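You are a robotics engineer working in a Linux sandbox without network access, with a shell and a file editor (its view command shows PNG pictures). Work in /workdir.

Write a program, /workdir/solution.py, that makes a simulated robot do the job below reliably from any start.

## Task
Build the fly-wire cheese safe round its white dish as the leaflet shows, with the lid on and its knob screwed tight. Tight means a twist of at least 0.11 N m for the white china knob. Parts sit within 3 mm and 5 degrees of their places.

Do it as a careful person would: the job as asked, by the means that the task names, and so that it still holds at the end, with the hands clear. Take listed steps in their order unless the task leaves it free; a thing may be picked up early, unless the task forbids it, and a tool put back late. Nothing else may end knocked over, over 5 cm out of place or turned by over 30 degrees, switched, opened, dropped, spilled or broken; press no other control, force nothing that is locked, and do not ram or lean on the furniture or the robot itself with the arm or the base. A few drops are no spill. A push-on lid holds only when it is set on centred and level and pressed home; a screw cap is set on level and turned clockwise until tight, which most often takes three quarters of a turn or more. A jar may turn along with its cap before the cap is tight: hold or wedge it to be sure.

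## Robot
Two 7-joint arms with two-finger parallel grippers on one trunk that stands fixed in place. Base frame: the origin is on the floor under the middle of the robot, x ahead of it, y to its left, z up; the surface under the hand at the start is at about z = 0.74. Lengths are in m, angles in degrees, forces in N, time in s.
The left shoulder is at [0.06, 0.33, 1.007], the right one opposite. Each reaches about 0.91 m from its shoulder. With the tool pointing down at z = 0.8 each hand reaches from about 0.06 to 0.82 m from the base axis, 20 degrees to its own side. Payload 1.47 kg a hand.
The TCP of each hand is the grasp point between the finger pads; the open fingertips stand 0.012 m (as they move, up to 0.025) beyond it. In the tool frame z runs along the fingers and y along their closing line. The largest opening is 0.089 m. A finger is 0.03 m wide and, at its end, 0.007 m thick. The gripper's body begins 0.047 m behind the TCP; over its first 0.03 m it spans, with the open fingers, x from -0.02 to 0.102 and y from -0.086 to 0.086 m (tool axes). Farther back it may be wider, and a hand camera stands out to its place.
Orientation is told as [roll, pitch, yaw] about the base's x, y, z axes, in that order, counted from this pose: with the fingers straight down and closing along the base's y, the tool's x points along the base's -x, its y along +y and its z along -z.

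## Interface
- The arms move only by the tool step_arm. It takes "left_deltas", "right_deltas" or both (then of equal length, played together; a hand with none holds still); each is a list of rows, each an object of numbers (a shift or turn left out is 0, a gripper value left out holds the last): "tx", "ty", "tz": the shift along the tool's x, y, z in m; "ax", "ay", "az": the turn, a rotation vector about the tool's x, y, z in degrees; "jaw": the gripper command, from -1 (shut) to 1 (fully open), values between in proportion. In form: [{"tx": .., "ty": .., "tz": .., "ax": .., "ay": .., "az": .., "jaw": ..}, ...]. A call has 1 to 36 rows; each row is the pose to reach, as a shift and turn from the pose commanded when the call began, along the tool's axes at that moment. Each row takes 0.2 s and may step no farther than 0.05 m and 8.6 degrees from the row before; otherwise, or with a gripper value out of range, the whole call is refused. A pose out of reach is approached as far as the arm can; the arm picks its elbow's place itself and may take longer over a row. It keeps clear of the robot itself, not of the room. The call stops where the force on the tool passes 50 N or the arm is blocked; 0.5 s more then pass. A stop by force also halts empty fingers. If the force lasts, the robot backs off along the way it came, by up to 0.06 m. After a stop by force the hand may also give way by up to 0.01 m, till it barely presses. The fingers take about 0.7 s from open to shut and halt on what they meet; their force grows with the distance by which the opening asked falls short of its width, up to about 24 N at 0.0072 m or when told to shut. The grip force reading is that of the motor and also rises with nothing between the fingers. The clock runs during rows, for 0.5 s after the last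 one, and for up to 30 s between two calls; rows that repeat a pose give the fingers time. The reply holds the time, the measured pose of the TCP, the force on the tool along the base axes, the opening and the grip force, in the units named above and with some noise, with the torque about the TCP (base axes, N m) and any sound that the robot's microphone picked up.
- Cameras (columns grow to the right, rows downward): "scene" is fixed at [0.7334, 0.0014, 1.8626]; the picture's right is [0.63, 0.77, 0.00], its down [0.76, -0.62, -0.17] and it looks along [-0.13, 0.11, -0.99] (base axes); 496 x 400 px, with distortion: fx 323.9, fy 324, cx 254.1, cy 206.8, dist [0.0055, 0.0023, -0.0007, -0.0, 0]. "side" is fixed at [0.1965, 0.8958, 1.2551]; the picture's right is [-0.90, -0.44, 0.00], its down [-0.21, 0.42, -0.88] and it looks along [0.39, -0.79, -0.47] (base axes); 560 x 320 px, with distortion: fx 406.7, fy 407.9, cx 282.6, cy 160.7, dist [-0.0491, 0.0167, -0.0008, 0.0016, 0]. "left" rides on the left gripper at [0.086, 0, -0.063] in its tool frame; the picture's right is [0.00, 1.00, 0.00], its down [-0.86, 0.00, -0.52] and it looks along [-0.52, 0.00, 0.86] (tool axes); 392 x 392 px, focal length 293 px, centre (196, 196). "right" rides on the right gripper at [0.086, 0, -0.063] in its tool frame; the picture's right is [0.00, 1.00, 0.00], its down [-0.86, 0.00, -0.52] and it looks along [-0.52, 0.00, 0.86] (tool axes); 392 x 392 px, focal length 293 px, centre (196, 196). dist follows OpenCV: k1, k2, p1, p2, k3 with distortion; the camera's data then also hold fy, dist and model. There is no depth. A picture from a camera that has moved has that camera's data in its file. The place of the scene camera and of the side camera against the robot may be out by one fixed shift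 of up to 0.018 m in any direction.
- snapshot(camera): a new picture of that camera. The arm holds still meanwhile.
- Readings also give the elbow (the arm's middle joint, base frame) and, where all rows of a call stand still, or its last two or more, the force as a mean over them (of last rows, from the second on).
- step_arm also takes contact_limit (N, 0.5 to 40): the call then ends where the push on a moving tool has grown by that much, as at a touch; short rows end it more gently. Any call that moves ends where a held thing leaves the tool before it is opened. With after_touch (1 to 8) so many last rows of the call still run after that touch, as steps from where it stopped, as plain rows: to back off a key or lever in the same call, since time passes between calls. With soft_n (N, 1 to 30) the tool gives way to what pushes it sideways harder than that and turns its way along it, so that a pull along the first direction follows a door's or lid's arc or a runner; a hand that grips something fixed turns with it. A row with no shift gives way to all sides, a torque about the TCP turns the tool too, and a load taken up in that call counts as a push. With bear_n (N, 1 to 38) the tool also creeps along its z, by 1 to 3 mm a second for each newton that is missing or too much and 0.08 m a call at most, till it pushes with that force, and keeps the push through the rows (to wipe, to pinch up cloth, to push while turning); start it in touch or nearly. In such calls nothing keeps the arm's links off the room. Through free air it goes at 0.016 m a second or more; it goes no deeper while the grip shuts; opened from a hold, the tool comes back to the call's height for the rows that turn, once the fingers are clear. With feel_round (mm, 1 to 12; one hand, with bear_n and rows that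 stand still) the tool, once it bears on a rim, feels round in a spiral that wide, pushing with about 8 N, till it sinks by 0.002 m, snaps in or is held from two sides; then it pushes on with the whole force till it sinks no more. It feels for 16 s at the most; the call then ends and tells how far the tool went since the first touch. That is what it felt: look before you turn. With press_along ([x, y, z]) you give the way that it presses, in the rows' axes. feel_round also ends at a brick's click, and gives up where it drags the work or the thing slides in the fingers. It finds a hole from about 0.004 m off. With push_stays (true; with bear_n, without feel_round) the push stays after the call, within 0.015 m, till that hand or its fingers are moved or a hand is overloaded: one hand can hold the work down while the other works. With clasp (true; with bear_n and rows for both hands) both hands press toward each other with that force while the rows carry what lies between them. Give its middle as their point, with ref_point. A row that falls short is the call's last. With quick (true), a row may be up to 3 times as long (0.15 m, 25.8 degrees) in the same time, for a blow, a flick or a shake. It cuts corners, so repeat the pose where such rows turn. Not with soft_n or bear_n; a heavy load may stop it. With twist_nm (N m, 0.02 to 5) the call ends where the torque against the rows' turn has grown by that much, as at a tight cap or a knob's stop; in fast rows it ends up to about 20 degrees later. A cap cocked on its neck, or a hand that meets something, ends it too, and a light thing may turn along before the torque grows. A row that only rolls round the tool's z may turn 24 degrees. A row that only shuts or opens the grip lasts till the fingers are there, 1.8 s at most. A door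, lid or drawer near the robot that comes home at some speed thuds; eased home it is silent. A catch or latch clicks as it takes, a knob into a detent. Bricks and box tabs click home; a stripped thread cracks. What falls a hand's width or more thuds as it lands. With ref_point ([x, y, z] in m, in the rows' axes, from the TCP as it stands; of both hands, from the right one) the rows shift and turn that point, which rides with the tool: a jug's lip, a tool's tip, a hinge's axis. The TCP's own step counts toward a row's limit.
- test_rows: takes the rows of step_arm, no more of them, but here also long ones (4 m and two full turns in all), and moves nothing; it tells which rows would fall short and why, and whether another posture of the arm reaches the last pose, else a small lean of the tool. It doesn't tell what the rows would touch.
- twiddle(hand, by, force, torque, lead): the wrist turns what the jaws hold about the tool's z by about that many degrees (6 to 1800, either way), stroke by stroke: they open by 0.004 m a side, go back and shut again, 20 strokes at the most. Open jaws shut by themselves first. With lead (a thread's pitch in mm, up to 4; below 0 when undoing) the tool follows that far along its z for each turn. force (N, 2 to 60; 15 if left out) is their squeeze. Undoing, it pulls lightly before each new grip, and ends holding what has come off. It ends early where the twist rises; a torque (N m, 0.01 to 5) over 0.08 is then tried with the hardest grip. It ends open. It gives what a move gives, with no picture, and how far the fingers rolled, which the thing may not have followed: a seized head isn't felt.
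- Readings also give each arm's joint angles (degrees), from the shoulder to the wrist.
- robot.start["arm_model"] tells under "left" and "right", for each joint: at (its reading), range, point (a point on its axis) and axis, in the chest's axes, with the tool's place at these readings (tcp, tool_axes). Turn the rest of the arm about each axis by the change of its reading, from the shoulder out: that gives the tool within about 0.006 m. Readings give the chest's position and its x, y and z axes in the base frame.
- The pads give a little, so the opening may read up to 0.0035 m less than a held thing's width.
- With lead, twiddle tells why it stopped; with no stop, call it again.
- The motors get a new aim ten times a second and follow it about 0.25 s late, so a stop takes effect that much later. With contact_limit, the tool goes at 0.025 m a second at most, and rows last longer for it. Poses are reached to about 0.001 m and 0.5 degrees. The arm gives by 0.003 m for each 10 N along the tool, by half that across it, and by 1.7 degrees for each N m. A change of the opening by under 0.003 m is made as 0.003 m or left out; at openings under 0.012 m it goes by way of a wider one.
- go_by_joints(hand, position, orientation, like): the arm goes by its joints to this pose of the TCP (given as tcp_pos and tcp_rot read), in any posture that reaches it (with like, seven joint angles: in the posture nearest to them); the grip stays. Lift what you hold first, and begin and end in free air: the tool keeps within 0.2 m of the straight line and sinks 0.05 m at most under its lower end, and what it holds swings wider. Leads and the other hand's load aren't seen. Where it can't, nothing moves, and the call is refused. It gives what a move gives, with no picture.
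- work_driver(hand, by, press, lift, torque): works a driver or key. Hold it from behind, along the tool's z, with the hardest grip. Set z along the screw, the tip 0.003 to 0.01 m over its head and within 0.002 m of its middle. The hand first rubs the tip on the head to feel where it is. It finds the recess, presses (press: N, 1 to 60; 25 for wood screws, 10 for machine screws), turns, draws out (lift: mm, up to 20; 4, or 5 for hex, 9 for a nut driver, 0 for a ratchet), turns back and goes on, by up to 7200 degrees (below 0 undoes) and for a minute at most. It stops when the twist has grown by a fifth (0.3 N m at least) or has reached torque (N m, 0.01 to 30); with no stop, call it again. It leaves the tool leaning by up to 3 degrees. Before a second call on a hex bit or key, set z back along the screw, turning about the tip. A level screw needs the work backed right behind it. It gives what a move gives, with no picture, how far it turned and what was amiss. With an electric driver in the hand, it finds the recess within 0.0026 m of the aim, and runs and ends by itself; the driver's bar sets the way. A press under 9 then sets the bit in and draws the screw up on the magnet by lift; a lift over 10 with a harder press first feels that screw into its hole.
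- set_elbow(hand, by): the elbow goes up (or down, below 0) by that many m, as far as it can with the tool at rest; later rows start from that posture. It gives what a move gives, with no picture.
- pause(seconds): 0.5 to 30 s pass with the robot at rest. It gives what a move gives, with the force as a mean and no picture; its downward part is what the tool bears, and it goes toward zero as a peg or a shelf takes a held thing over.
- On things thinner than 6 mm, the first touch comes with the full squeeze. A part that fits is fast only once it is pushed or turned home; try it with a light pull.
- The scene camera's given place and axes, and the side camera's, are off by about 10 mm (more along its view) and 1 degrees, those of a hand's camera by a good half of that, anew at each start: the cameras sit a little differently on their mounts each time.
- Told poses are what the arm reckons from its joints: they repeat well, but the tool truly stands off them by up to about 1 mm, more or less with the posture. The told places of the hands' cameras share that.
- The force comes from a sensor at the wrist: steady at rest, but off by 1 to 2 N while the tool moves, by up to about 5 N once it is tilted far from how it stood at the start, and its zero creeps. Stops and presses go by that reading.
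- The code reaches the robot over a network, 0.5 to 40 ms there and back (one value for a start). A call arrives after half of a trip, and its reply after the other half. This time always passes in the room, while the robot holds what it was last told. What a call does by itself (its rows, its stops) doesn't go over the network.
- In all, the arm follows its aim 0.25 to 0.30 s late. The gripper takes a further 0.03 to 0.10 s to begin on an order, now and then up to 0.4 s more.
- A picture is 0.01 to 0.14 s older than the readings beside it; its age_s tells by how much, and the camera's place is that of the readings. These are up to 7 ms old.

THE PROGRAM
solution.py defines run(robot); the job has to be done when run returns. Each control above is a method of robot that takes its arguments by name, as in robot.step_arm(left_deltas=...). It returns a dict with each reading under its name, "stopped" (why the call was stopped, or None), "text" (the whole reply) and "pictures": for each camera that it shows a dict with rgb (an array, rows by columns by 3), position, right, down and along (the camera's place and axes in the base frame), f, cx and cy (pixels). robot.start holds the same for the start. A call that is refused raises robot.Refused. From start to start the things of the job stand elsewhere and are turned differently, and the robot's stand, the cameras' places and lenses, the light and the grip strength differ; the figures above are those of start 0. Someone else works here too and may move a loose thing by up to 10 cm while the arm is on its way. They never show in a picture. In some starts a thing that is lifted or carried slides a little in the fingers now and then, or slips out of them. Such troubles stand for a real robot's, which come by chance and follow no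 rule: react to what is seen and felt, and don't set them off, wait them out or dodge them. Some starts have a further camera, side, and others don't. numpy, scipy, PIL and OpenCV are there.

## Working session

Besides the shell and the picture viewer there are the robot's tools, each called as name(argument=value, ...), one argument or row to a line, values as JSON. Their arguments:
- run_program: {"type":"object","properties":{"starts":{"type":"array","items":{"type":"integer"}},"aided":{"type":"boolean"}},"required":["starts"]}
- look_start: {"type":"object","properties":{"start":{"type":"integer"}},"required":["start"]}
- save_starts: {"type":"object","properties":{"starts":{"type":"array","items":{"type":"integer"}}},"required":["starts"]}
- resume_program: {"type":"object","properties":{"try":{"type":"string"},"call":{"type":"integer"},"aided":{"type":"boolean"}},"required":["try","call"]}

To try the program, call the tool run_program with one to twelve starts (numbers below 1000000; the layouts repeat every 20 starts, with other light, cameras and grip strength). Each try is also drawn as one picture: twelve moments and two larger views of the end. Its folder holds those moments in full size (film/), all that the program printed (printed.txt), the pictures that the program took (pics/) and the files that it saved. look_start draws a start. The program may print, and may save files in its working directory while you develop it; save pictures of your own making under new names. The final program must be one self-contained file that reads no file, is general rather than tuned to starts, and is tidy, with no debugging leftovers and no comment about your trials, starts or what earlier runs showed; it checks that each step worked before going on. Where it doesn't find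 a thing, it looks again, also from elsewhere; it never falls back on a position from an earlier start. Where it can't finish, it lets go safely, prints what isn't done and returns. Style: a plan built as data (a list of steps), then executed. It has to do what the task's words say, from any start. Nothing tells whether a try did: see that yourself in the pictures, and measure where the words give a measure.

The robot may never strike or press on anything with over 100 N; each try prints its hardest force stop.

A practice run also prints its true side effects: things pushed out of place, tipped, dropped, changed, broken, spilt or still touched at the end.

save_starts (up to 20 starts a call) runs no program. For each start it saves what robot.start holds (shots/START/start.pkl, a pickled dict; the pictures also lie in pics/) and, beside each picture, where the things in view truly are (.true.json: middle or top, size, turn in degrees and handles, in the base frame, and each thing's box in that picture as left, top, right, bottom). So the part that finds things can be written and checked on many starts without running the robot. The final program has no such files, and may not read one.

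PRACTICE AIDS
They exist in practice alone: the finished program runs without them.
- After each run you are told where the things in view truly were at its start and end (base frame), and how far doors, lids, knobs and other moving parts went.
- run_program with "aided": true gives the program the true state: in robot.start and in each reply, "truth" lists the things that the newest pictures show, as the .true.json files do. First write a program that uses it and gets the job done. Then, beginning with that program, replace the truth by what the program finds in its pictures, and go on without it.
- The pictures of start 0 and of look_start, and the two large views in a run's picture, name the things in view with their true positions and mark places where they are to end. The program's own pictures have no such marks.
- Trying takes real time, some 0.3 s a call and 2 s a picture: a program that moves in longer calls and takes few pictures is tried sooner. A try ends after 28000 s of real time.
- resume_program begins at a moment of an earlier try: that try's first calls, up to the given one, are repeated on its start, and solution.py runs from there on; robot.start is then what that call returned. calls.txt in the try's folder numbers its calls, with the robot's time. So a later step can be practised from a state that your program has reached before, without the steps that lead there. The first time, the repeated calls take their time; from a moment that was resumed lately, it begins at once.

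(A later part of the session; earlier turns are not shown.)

run_program(
  starts=[186,187,188,189,190,191,192,193,194,195,196,197],
)

```text
start 186: the program ran to its end; ended at 639 s after 410 calls; force stops 0; side effects: none; picture: runs/081_start186/film.png
truly, at the start (base frame, m): oak safe base middle [0.572, -0.037, 0.751], turned -89.0 degrees; grooved corner post middle [0.46, 0.259, 0.811], turned -90.0 degrees; fly-wire panel middle [0.592, 0.153, 0.798], turned -58.0 degrees; grooved corner post middle [0.46, 0.205, 0.811], turned 0.0 degrees; fly-wire panel middle [0.632, 0.177, 0.798], turned -58.0 degrees; grooved corner post middle [0.46, 0.151, 0.811], turned -90.0 degrees; fly-wire panel middle [0.671, 0.201, 0.798], turned -58.0 degrees; grooved corner post middle [0.46, 0.097, 0.811], turned -180.0 degrees; fly-wire panel middle [0.71, 0.225, 0.798], turned -58.0 degrees; white cheese dish middle [0.478, 0.383, 0.754], turned -115.0 degrees; square top frame middle [0.503, -0.477, 0.747], turned -174.0 degrees; green safe lid middle [0.487, -0.268, 0.759], turned -62.0 degrees; white china knob middle [0.694, -0.433, 0.754], turned 119.0 degrees; post rack middle [0.46, 0.178, 0.751], turned -90.0 degrees; panel rack middle [0.651, 0.189, 0.75], turned -58.0 degrees
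truly, at the end (base frame, m): oak safe base middle [0.572, -0.037, 0.751], turned -89.0 degrees; grooved corner post middle [0.645, -0.108, 0.811], turned 91.0 degrees; fly-wire panel middle [0.644, -0.036, 0.814], turned -90.0 degrees; grooved corner post middle [0.643, 0.036, 0.811], turned -179.0 degrees; fly-wire panel middle [0.572, -0.109, 0.814], turned 0.0 degrees; grooved corner post middle [0.501, -0.11, 0.811], turned 1.0 degrees; fly-wire panel middle [0.571, 0.035, 0.814], turned 0.0 degrees; grooved corner post middle [0.499, 0.034, 0.811], turned -89.0 degrees; fly-wire panel middle [0.5, -0.038, 0.814], turned -90.0 degrees; white cheese dish middle [0.572, -0.037, 0.77], turned 126.0 degrees; square top frame middle [0.572, -0.037, 0.874], turned 0.0 degrees; green safe lid middle [0.572, -0.037, 0.892], turned 180.0 degrees; white china knob middle [0.572, -0.037, 0.916], turned 29.0 degrees; living room light switch middle [0.5, -0.587, 1.15], slid to -0.0 (shut 0.0, open 0.003)
truly, parts that move: living room light switch slides from 0 (shut) to 3 (open) mm: -0 at the start, -0 to -0 on the way, -0 at the end
The cheese safe is built and its knob is tight.

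start 187: the program ran to its end; ended at 730 s after 468 calls; force stops 0; side effects: none; picture: runs/081_start187/film.png
truly, at the start (base frame, m): oak safe base middle [0.682, -0.052, 0.751], turned -92.0 degrees; grooved corner post middle [0.503, 0.18, 0.811], turned -96.0 degrees; fly-wire panel middle [0.583, 0.174, 0.798], turned -96.0 degrees; grooved corner post middle [0.497, 0.126, 0.811], turned -6.0 degrees; fly-wire panel middle [0.629, 0.169, 0.798], turned -96.0 degrees; grooved corner post middle [0.492, 0.072, 0.811], turned -96.0 degrees; fly-wire panel middle [0.675, 0.164, 0.798], turned -96.0 degrees; grooved corner post middle [0.486, 0.019, 0.811], turned 174.0 degrees; fly-wire panel middle [0.721, 0.159, 0.798], turned -96.0 degrees; white cheese dish middle [0.768, 0.368, 0.754], turned -4.0 degrees; square top frame middle [0.533, -0.421, 0.747], turned 72.0 degrees; green safe lid middle [0.778, -0.285, 0.759], turned -115.0 degrees; white china knob middle [0.693, -0.466, 0.754], turned -178.0 degrees; post rack middle [0.494, 0.099, 0.751], turned -96.0 degrees; panel rack middle [0.652, 0.167, 0.75], turned -96.0 degrees
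truly, at the end (base frame, m): oak safe base middle [0.54, -0.114, 0.751], turned -94.0 degrees; grooved corner post middle [0.606, -0.191, 0.811], turned 86.0 degrees; fly-wire panel middle [0.612, -0.12, 0.814], turned -95.0 degrees; grooved corner post middle [0.617, -0.048, 0.811], turned 176.0 degrees; fly-wire panel middle [0.534, -0.186, 0.814], turned 175.0 degrees; grooved corner post middle [0.463, -0.18, 0.811], turned -4.0 degrees; fly-wire panel middle [0.545, -0.042, 0.814], turned -5.0 degrees; grooved corner post middle [0.474, -0.037, 0.811], turned -94.0 degrees; fly-wire panel middle [0.468, -0.108, 0.814], turned 85.0 degrees; white cheese dish middle [0.54, -0.114, 0.77], turned -68.0 degrees; square top frame middle [0.54, -0.114, 0.874], turned 85.0 degrees; green safe lid middle [0.54, -0.114, 0.892], turned -96.0 degrees; white china knob middle [0.54, -0.114, 0.916], turned 176.0 degrees; living room light switch middle [0.55, -0.587, 1.15], slid to -0.0 (shut 0.0, open 0.003)
truly, parts that move: living room light switch slides from 0 (shut) to 3 (open) mm: -0 at the start, -0 to -0 on the way, -0 at the end
set the base within reach: the base was not gripped
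The cheese safe is built and its knob is tight.

start 188: the program ran to its end; ended at 717 s after 459 calls; force stops 0; side effects: none; picture: runs/081_start188/film.png
truly, at the start (base frame, m): oak safe base middle [0.496, -0.124, 0.751], turned 12.0 degrees; grooved corner post middle [0.517, 0.172, 0.811], turned -118.0 degrees; fly-wire panel middle [0.644, 0.097, 0.798], turned -57.0 degrees; grooved corner post middle [0.491, 0.125, 0.811], turned -28.0 degrees; fly-wire panel middle [0.683, 0.122, 0.798], turned -57.0 degrees; grooved corner post middle [0.466, 0.077, 0.811], turned -118.0 degrees; fly-wire panel middle [0.722, 0.147, 0.798], turned -57.0 degrees; grooved corner post middle [0.441, 0.029, 0.811], turned 152.0 degrees; fly-wire panel middle [0.76, 0.171, 0.798], turned -57.0 degrees; white cheese dish middle [0.595, 0.329, 0.754], turned 173.0 degrees; square top frame middle [0.568, -0.421, 0.747], turned -95.0 degrees; green safe lid middle [0.712, -0.222, 0.759], turned -14.0 degrees; white china knob middle [0.851, -0.31, 0.754], turned -85.0 degrees; post rack middle [0.479, 0.101, 0.751], turned -118.0 degrees; panel rack middle [0.702, 0.134, 0.75], turned -57.0 degrees; cheese safe leaflet middle [0.94, -0.041, 0.873], turned -92.0 degrees
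truly, at the end (base frame, m): oak safe base middle [0.516, -0.123, 0.751], turned -3.0 degrees; grooved corner post middle [0.44, -0.191, 0.811], turned -3.0 degrees; fly-wire panel middle [0.588, -0.127, 0.814], turned -94.0 degrees; grooved corner post middle [0.584, -0.199, 0.811], turned 87.0 degrees; fly-wire panel middle [0.512, -0.195, 0.814], turned -4.0 degrees; grooved corner post middle [0.592, -0.055, 0.811], turned 177.0 degrees; fly-wire panel middle [0.52, -0.051, 0.814], turned 176.0 degrees; grooved corner post middle [0.448, -0.047, 0.811], turned -93.0 degrees; fly-wire panel middle [0.444, -0.118, 0.814], turned 86.0 degrees; white cheese dish middle [0.515, -0.124, 0.77], turned 109.0 degrees; square top frame middle [0.516, -0.123, 0.874], turned -94.0 degrees; green safe lid middle [0.516, -0.123, 0.892], turned -4.0 degrees; white china knob middle [0.516, -0.123, 0.916], turned 1.0 degrees
The cheese safe is built and its knob is tight.

start 189: the program ran to its end; ended at 695 s after 451 calls; force stops 0; side effects: none; picture: runs/081_start189/film.png
truly, at the start (base frame, m): oak safe base middle [0.673, -0.086, 0.751], turned -84.0 degrees; grooved corner post middle [0.472, 0.229, 0.811], turned -89.0 degrees; fly-wire panel middle [0.61, 0.147, 0.798], turned -96.0 degrees; grooved corner post middle [0.473, 0.175, 0.811], turned 1.0 degrees; fly-wire panel middle [0.655, 0.142, 0.798], turned -96.0 degrees; grooved corner post middle [0.474, 0.121, 0.811], turned -89.0 degrees; fly-wire panel middle [0.701, 0.137, 0.798], turned -96.0 degrees; grooved corner post middle [0.474, 0.067, 0.811], turned -179.0 degrees; fly-wire panel middle [0.747, 0.132, 0.798], turned -96.0 degrees; white cheese dish middle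 [0.73, 0.331, 0.754], turned -12.0 degrees; square top frame middle [0.54, -0.296, 0.747], turned -94.0 degrees; green safe lid middle [0.737, -0.313, 0.759], turned -95.0 degrees; white china knob middle [0.712, -0.44, 0.754], turned 32.0 degrees; post rack middle [0.473, 0.148, 0.751], turned -89.0 degrees; panel rack middle [0.678, 0.139, 0.75], turned -96.0 degrees
truly, at the end (base frame, m): oak safe base middle [0.552, -0.064, 0.751], turned -83.0 degrees; grooved corner post middle [0.632, -0.128, 0.811], turned 96.0 degrees; fly-wire panel middle [0.56, -0.136, 0.814], turned 6.0 degrees; grooved corner post middle [0.489, -0.144, 0.812], turned 7.0 degrees; fly-wire panel middle [0.624, -0.056, 0.814], turned 96.0 degrees; grooved corner post middle [0.616, 0.016, 0.811], turned -174.0 degrees; fly-wire panel middle [0.481, -0.072, 0.814], turned -84.0 degrees; grooved corner post middle [0.473, -0.001, 0.811], turned -83.0 degrees; fly-wire panel middle [0.545, 0.008, 0.814], turned 6.0 degrees; white cheese dish middle [0.553, -0.064, 0.77], turned -65.0 degrees; square top frame middle [0.553, -0.064, 0.874], turned 96.0 degrees; green safe lid middle [0.553, -0.064, 0.892], turned -175.0 degrees; white china knob middle [0.553, -0.064, 0.916], turned -47.0 degrees
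The cheese safe is built and its knob is tight.

start 190: the program ran to its end; ended at 690 s after 460 calls; force stops 0; side effects: none; picture: runs/081_start190/film.png
truly, at the start (base frame, m): oak safe base middle [0.552, -0.064, 0.751], turned 100.0 degrees; grooved corner post middle [0.528, 0.281, 0.811], turned -89.0 degrees; fly-wire panel middle [0.63, 0.166, 0.798], turned -89.0 degrees; grooved corner post middle [0.528, 0.227, 0.811], turned 1.0 degrees; fly-wire panel middle [0.676, 0.167, 0.798], turned -89.0 degrees; grooved corner post middle [0.529, 0.173, 0.811], turned -89.0 degrees; fly-wire panel middle [0.722, 0.167, 0.798], turned -89.0 degrees; grooved corner post middle [0.53, 0.119, 0.811], turned -179.0 degrees; fly-wire panel middle [0.768, 0.168, 0.798], turned -89.0 degrees; white cheese dish middle [0.661, 0.331, 0.754], turned -28.0 degrees; square top frame middle [0.484, -0.331, 0.747], turned 94.0 degrees; green safe lid middle [0.671, -0.267, 0.759], turned -89.0 degrees; white china knob middle [0.809, -0.346, 0.754], turned -139.0 degrees; post rack middle [0.529, 0.2, 0.751], turned -89.0 degrees
truly, at the end (base frame, m): oak safe base middle [0.552, -0.064, 0.751], turned 100.0 degrees; grooved corner post middle [0.635, -0.122, 0.811], turned 100.0 degrees; fly-wire panel middle [0.564, -0.135, 0.814], turned 10.0 degrees; grooved corner post middle [0.493, -0.147, 0.811], turned 10.0 degrees; fly-wire panel middle [0.623, -0.052, 0.814], turned -80.0 degrees; grooved corner post middle [0.61, 0.02, 0.811], turned -170.0 degrees; fly-wire panel middle [0.481, -0.076, 0.814], turned 100.0 degrees; grooved corner post middle [0.468, -0.005, 0.811], turned -80.0 degrees; fly-wire panel middle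 [0.54, 0.007, 0.814], turned -170.0 degrees; white cheese dish middle [0.553, -0.064, 0.77], turned -19.0 degrees; square top frame middle [0.552, -0.064, 0.874], turned 99.0 degrees; green safe lid middle [0.552, -0.064, 0.892], turned -81.0 degrees; white china knob middle [0.552, -0.064, 0.916], turned -40.0 degrees; living room light switch middle [0.55, -0.587, 1.15], slid to -0.0 (shut 0.0, open 0.003)
truly, parts that move: living room light switch slides from 0 (shut) to 3 (open) mm: -0 at the start, -0 to -0 on the way, -0 at the end
The cheese safe is built and its knob is tight.

start 191: the program ran to its end; ended at 794 s after 501 calls; force stops 0; side effects: none; picture: runs/081_start191/film.png
truly, at the start (base frame, m): oak safe base middle [0.63, -0.006, 0.751], turned -90.0 degrees; grooved corner post middle [0.532, 0.346, 0.811], turned -87.0 degrees; fly-wire panel middle [0.682, 0.222, 0.798], turned -107.0 degrees; grooved corner post middle [0.535, 0.292, 0.811], turned 3.0 degrees; fly-wire panel middle [0.726, 0.209, 0.798], turned -107.0 degrees; grooved corner post middle [0.538, 0.238, 0.811], turned -87.0 degrees; fly-wire panel middle [0.77, 0.196, 0.798], turned -107.0 degrees; grooved corner post middle [0.541, 0.184, 0.811], turned -177.0 degrees; fly-wire panel middle [0.815, 0.183, 0.798], turned -107.0 degrees; white cheese dish middle [0.756, 0.438, 0.754], turned 40.0 degrees; square top frame middle [0.539, -0.223, 0.747], turned -88.0 degrees; green safe lid middle [0.772, -0.236, 0.759], turned 15.0 degrees; white china knob middle [0.5, -0.078, 0.754], turned 117.0 degrees; post rack middle [0.537, 0.265, 0.751], turned -87.0 degrees; panel rack middle [0.748, 0.202, 0.75], turned -107.0 degrees
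truly, at the end (base frame, m): oak safe base middle [0.571, 0.014, 0.751], turned -89.0 degrees; grooved corner post middle [0.643, -0.057, 0.811], turned 90.0 degrees; fly-wire panel middle [0.643, 0.015, 0.814], turned 90.0 degrees; grooved corner post middle [0.642, 0.087, 0.811], turned -180.0 degrees; fly-wire panel middle [0.571, -0.058, 0.814], turned 0.0 degrees; grooved corner post middle [0.499, -0.058, 0.811], turned 1.0 degrees; fly-wire panel middle [0.571, 0.086, 0.814], turned 0.0 degrees; grooved corner post middle [0.498, 0.086, 0.811], turned -90.0 degrees; fly-wire panel middle [0.499, 0.014, 0.814], turned 90.0 degrees; white cheese dish middle [0.571, 0.015, 0.77], turned -49.0 degrees; square top frame middle [0.571, 0.014, 0.874], turned -90.0 degrees; green safe lid middle [0.571, 0.014, 0.892], turned -91.0 degrees; white china knob middle [0.571, 0.014, 0.916], turned 122.0 degrees; living room light switch middle [0.6, -0.537, 1.15], slid to -0.0 (shut 0.0, open 0.003)
truly, parts that move: living room light switch slides from 0 (shut) to 3 (open) mm: -0 at the start, -0 to -0 on the way, -0 at the end
put the lid on: the lid has slipped out of the fingers
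The cheese safe is built and its knob is tight.

start 192: the program ran to its end; ended at 695 s after 450 calls; force stops 0; side effects: none; picture: runs/081_start192/film.png
truly, at the start (base frame, m): oak safe base middle [0.685, -0.132, 0.751], turned 85.0 degrees; grooved corner post middle [0.44, 0.211, 0.811], turned -70.0 degrees; fly-wire panel middle [0.627, 0.115, 0.798], turned -71.0 degrees; grooved corner post middle [0.458, 0.161, 0.811], turned 20.0 degrees; fly-wire panel middle [0.671, 0.129, 0.798], turned -71.0 degrees; grooved corner post middle [0.477, 0.11, 0.811], turned -70.0 degrees; fly-wire panel middle [0.714, 0.144, 0.798], turned -71.0 degrees; grooved corner post middle [0.495, 0.059, 0.811], turned -160.0 degrees; fly-wire panel middle [0.758, 0.159, 0.798], turned -71.0 degrees; white cheese dish middle [0.675, 0.324, 0.754], turned 175.0 degrees; square top frame middle [0.476, -0.182, 0.747], turned 177.0 degrees; green safe lid middle [0.743, -0.439, 0.759], turned 165.0 degrees; white china knob middle [0.608, -0.406, 0.754], turned 61.0 degrees; post rack middle [0.467, 0.135, 0.751], turned -70.0 degrees; panel rack middle [0.692, 0.137, 0.75], turned -71.0 degrees
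truly, at the end (base frame, m): oak safe base middle [0.525, -0.113, 0.751], turned 85.0 degrees; grooved corner post middle [0.591, -0.19, 0.811], turned 85.0 degrees; fly-wire panel middle [0.597, -0.119, 0.814], turned -95.0 degrees; grooved corner post middle [0.603, -0.047, 0.811], turned 175.0 degrees; fly-wire panel middle [0.518, -0.184, 0.814], turned -5.0 degrees; grooved corner post middle [0.447, -0.178, 0.811], turned -5.0 degrees; fly-wire panel middle [0.532, -0.041, 0.814], turned 175.0 degrees; grooved corner post middle [0.46, -0.035, 0.811], turned -95.0 degrees; fly-wire panel middle [0.454, -0.106, 0.814], turned -95.0 degrees; white cheese dish middle [0.525, -0.112, 0.77], turned 169.0 degrees; square top frame middle [0.525, -0.112, 0.874], turned 175.0 degrees; green safe lid middle [0.525, -0.112, 0.892], turned 174.0 degrees; white china knob middle [0.525, -0.112, 0.916], turned 55.0 degrees; living room light switch middle [0.55, -0.637, 1.15], slid to -0.0 (shut 0.0, open 0.003)
truly, parts that move: living room light switch slides from 0 (shut) to 3 (open) mm: -0 at the start, -0 to -0 on the way, -0 at the end
The cheese safe is built and its knob is tight.

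start 193: the program ran to its end; ended at 762 s after 460 calls; force stops 0; side effects: none; picture: runs/081_start193/film.png
truly, at the start (base frame, m): oak safe base middle [0.686, -0.046, 0.751], turned -92.0 degrees; grooved corner post middle [0.525, 0.228, 0.811], turned -101.0 degrees; fly-wire panel middle [0.709, 0.173, 0.798], turned -70.0 degrees; grooved corner post middle [0.515, 0.175, 0.811], turned -11.0 degrees; fly-wire panel middle [0.752, 0.189, 0.798], turned -70.0 degrees; grooved corner post middle [0.504, 0.122, 0.811], turned -101.0 degrees; fly-wire panel middle [0.796, 0.205, 0.798], turned -70.0 degrees; grooved corner post middle [0.493, 0.069, 0.811], turned 169.0 degrees; fly-wire panel middle [0.839, 0.221, 0.798], turned -70.0 degrees; white cheese dish middle [0.62, 0.388, 0.754], turned 1.0 degrees; square top frame middle [0.535, -0.315, 0.747], turned 6.0 degrees; green safe lid middle [0.748, -0.27, 0.759], turned -7.0 degrees; white china knob middle [0.74, -0.487, 0.754], turned -64.0 degrees; post rack middle [0.509, 0.148, 0.751], turned -101.0 degrees; panel rack middle [0.774, 0.197, 0.75], turned -70.0 degrees
truly, at the end (base frame, m): oak safe base middle [0.567, -0.066, 0.751], turned -92.0 degrees; grooved corner post middle [0.637, -0.141, 0.811], turned 88.0 degrees; fly-wire panel middle [0.64, -0.068, 0.814], turned -92.0 degrees; grooved corner post middle [0.642, 0.004, 0.811], turned 178.0 degrees; fly-wire panel middle [0.565, -0.138, 0.814], turned -2.0 degrees; grooved corner post middle [0.493, -0.136, 0.811], turned -2.0 degrees; fly-wire panel middle [0.57, 0.006, 0.814], turned 178.0 degrees; grooved corner post middle [0.498, 0.008, 0.811], turned -92.0 degrees; fly-wire panel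 middle [0.495, -0.063, 0.814], turned -92.0 degrees; white cheese dish middle [0.567, -0.067, 0.77], turned -61.0 degrees; square top frame middle [0.567, -0.066, 0.874], turned 178.0 degrees; green safe lid middle [0.567, -0.066, 0.892], turned -93.0 degrees; white china knob middle [0.567, -0.066, 0.916], turned -154.0 degrees
The cheese safe is built and its knob is tight.

start 194: the program ran to its end; ended at 680 s after 437 calls; force stops 0; side effects: none; picture: runs/081_start194/film.png
truly, at the start (base frame, m): oak safe base middle [0.591, 0.032, 0.751], turned -92.0 degrees; grooved corner post middle [0.516, 0.348, 0.811], turned -75.0 degrees; fly-wire panel middle [0.662, 0.272, 0.798], turned -79.0 degrees; grooved corner post middle [0.53, 0.295, 0.811], turned 15.0 degrees; fly-wire panel middle [0.707, 0.281, 0.798], turned -79.0 degrees; grooved corner post middle [0.544, 0.243, 0.811], turned -75.0 degrees; fly-wire panel middle [0.752, 0.29, 0.798], turned -79.0 degrees; grooved corner post middle [0.557, 0.191, 0.811], turned -165.0 degrees; fly-wire panel middle [0.797, 0.298, 0.798], turned -79.0 degrees; white cheese dish middle [0.583, 0.485, 0.754], turned 179.0 degrees; square top frame middle [0.52, -0.162, 0.747], turned -90.0 degrees; green safe lid middle [0.57, -0.346, 0.759], turned 86.0 degrees; white china knob middle [0.648, -0.151, 0.754], turned 104.0 degrees; post rack middle [0.537, 0.269, 0.751], turned -75.0 degrees
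truly, at the end (base frame, m): oak safe base middle [0.592, 0.032, 0.751], turned -92.0 degrees; grooved corner post middle [0.661, -0.043, 0.811], turned 88.0 degrees; fly-wire panel middle [0.664, 0.03, 0.814], turned -92.0 degrees; grooved corner post middle [0.666, 0.102, 0.811], turned 178.0 degrees; fly-wire panel middle [0.589, -0.04, 0.814], turned 178.0 degrees; grooved corner post middle [0.517, -0.038, 0.811], turned -2.0 degrees; fly-wire panel middle [0.594, 0.104, 0.814], turned 178.0 degrees; grooved corner post middle [0.522, 0.106, 0.811], turned -92.0 degrees; fly-wire panel middle [0.52, 0.035, 0.814], turned -92.0 degrees; white cheese dish middle [0.592, 0.031, 0.77], turned 88.0 degrees; square top frame middle [0.591, 0.032, 0.874], turned -2.0 degrees; green safe lid middle [0.591, 0.032, 0.892], turned 177.0 degrees; white china knob middle [0.591, 0.032, 0.916], turned -168.0 degrees; living room light switch middle [0.55, -0.487, 1.15], slid to -0.0 (shut 0.0, open 0.003)
truly, parts that move: living room light switch slides from 0 (shut) to 3 (open) mm: -0 at the start, -0 to -0 on the way, -0 at the end
The cheese safe is built and its knob is tight.

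start 195: the program ran to its end; ended at 687 s after 444 calls; force stops 0; side effects: none; picture: runs/081_start195/film.png
truly, at the start (base frame, m): oak safe base middle [0.727, 0.052, 0.751], turned 104.0 degrees; grooved corner post middle [0.568, 0.338, 0.811], turned -92.0 degrees; fly-wire panel middle [0.679, 0.267, 0.798], turned -82.0 degrees; grooved corner post middle [0.566, 0.284, 0.811], turned -2.0 degrees; fly-wire panel middle [0.725, 0.273, 0.798], turned -82.0 degrees; grooved corner post middle [0.564, 0.23, 0.811], turned -92.0 degrees; fly-wire panel middle [0.77, 0.279, 0.798], turned -82.0 degrees; grooved corner post middle [0.563, 0.176, 0.811], turned 178.0 degrees; fly-wire panel middle [0.816, 0.285, 0.798], turned -82.0 degrees; white cheese dish middle [0.761, 0.461, 0.754], turned 58.0 degrees; square top frame middle [0.547, -0.204, 0.747], turned -3.0 degrees; green safe lid middle [0.738, -0.21, 0.759], turned -6.0 degrees; white china knob middle [0.603, -0.384, 0.754], turned -172.0 degrees; post rack middle [0.565, 0.257, 0.751], turned -92.0 degrees
truly, at the end (base frame, m): oak safe base middle [0.609, 0.033, 0.751], turned 104.0 degrees; grooved corner post middle [0.696, -0.02, 0.811], turned 104.0 degrees; fly-wire panel middle [0.679, 0.05, 0.814], turned -77.0 degrees; grooved corner post middle [0.662, 0.12, 0.811], turned -166.0 degrees; fly-wire panel middle [0.625, -0.037, 0.814], turned 13.0 degrees; grooved corner post middle [0.556, -0.054, 0.811], turned 14.0 degrees; fly-wire panel middle [0.593, 0.103, 0.814], turned -167.0 degrees; grooved corner post middle [0.522, 0.086, 0.811], turned -76.0 degrees; fly-wire panel middle [0.539, 0.017, 0.814], turned 103.0 degrees; white cheese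 dish middle [0.609, 0.034, 0.77], turned -20.0 degrees; square top frame middle [0.609, 0.033, 0.874], turned 13.0 degrees; green safe lid middle [0.609, 0.033, 0.892], turned 12.0 degrees; white china knob middle [0.609, 0.033, 0.916], turned -5.0 degrees; living room light switch middle [0.6, -0.487, 1.15], slid to -0.0 (shut 0.0, open 0.003)
truly, parts that move: living room light switch slides from 0 (shut) to 3 (open) mm: -0 at the start, -0 to -0 on the way, -0 at the end
The cheese safe is built and its knob is tight.

start 196: the program ran to its end; ended at 661 s after 434 calls; force stops 0; side effects: none; picture: runs/081_start196/film.png
truly, at the start (base frame, m): oak safe base middle [0.601, -0.054, 0.751], turned 178.0 degrees; grooved corner post middle [0.535, 0.241, 0.811], turned -87.0 degrees; fly-wire panel middle [0.634, 0.147, 0.798], turned -91.0 degrees; grooved corner post middle [0.538, 0.187, 0.811], turned 3.0 degrees; fly-wire panel middle [0.68, 0.147, 0.798], turned -91.0 degrees; grooved corner post middle [0.54, 0.133, 0.811], turned -87.0 degrees; fly-wire panel middle [0.726, 0.147, 0.798], turned -91.0 degrees; grooved corner post middle [0.543, 0.079, 0.811], turned -177.0 degrees; fly-wire panel middle [0.772, 0.146, 0.798], turned -91.0 degrees; white cheese dish middle [0.633, 0.383, 0.754], turned 26.0 degrees; square top frame middle [0.558, -0.294, 0.747], turned -84.0 degrees; green safe lid middle [0.784, -0.314, 0.759], turned -165.0 degrees; white china knob middle [0.55, -0.437, 0.754], turned 159.0 degrees; post rack middle [0.539, 0.16, 0.751], turned -87.0 degrees; panel rack middle [0.703, 0.147, 0.75], turned -91.0 degrees
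truly, at the end (base frame, m): oak safe base middle [0.601, -0.054, 0.751], turned 177.0 degrees; grooved corner post middle [0.67, -0.129, 0.811], turned 87.0 degrees; fly-wire panel middle [0.673, -0.057, 0.814], turned -93.0 degrees; grooved corner post middle [0.676, 0.015, 0.811], turned 177.0 degrees; fly-wire panel middle [0.598, -0.125, 0.814], turned -3.0 degrees; grooved corner post middle [0.526, -0.122, 0.811], turned -2.0 degrees; fly-wire panel middle [0.605, 0.019, 0.814], turned -3.0 degrees; grooved corner post middle [0.533, 0.022, 0.811], turned -93.0 degrees; fly-wire panel middle [0.529, -0.05, 0.814], turned -93.0 degrees; white cheese dish middle [0.601, -0.054, 0.77], turned -36.0 degrees; square top frame middle [0.601, -0.053, 0.874], turned 177.0 degrees; green safe lid middle [0.601, -0.053, 0.892], turned 86.0 degrees; white china knob middle [0.601, -0.053, 0.916], turned 69.0 degrees
The cheese safe is built and its knob is tight.

start 197: the program ran to its end; ended at 710 s after 442 calls; force stops 0; side effects: none; picture: runs/081_start197/film.png
truly, at the start (base frame, m): oak safe base middle [0.736, -0.085, 0.751], turned 95.0 degrees; grooved corner post middle [0.454, 0.235, 0.811], turned -64.0 degrees; fly-wire panel middle [0.599, 0.135, 0.798], turned -91.0 degrees; grooved corner post middle [0.477, 0.187, 0.811], turned 26.0 degrees; fly-wire panel middle [0.645, 0.135, 0.798], turned -91.0 degrees; grooved corner post middle [0.5, 0.138, 0.811], turned -64.0 degrees; fly-wire panel middle [0.691, 0.134, 0.798], turned -91.0 degrees; grooved corner post middle [0.524, 0.089, 0.811], turned -154.0 degrees; fly-wire panel middle [0.737, 0.133, 0.798], turned -91.0 degrees; white cheese dish middle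 [0.707, 0.308, 0.754], turned -102.0 degrees; square top frame middle [0.548, -0.3, 0.747], turned -176.0 degrees; green safe lid middle [0.804, -0.393, 0.759], turned -99.0 degrees; white china knob middle [0.589, -0.491, 0.754], turned 78.0 degrees; post rack middle [0.489, 0.162, 0.751], turned -64.0 degrees
truly, at the end (base frame, m): oak safe base middle [0.559, -0.085, 0.751], turned 95.0 degrees; grooved corner post middle [0.637, -0.151, 0.811], turned 95.0 degrees; fly-wire panel middle [0.631, -0.079, 0.814], turned 95.0 degrees; grooved corner post middle [0.625, -0.007, 0.811], turned -175.0 degrees; fly-wire panel middle [0.565, -0.157, 0.814], turned 5.0 degrees; grooved corner post middle [0.494, -0.163, 0.811], turned 5.0 degrees; fly-wire panel middle [0.553, -0.014, 0.814], turned -175.0 degrees; grooved corner post middle [0.481, -0.02, 0.811], turned -85.0 degrees; fly-wire panel middle [0.488, -0.091, 0.814], turned -85.0 degrees; white cheese dish middle [0.56, -0.085, 0.77], turned -127.0 degrees; square top frame middle [0.559, -0.085, 0.874], turned 5.0 degrees; green safe lid middle [0.559, -0.085, 0.892], turned 94.0 degrees; white china knob middle [0.559, -0.085, 0.916], turned -8.0 degrees; living room light switch middle [0.55, -0.637, 1.15], slid to -0.0 (shut 0.0, open 0.003)
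truly, parts that move: living room light switch slides from 0 (shut) to 3 (open) mm: -0 at the start, -0 to -0 on the way, -0 at the end
The cheese safe is built and its knob is tight.
```

```bash
cd /workdir && cmp solution.py /tmp/solution_081.py && echo same && wc -l solution.py && grep -nE "open\(|imread|imwrite|np\.load|pickle|truth|\.save" solution.py; ls runs | tail -3
```

```text
same
1905 solution.py
081_start195
081_start196
081_start197
```

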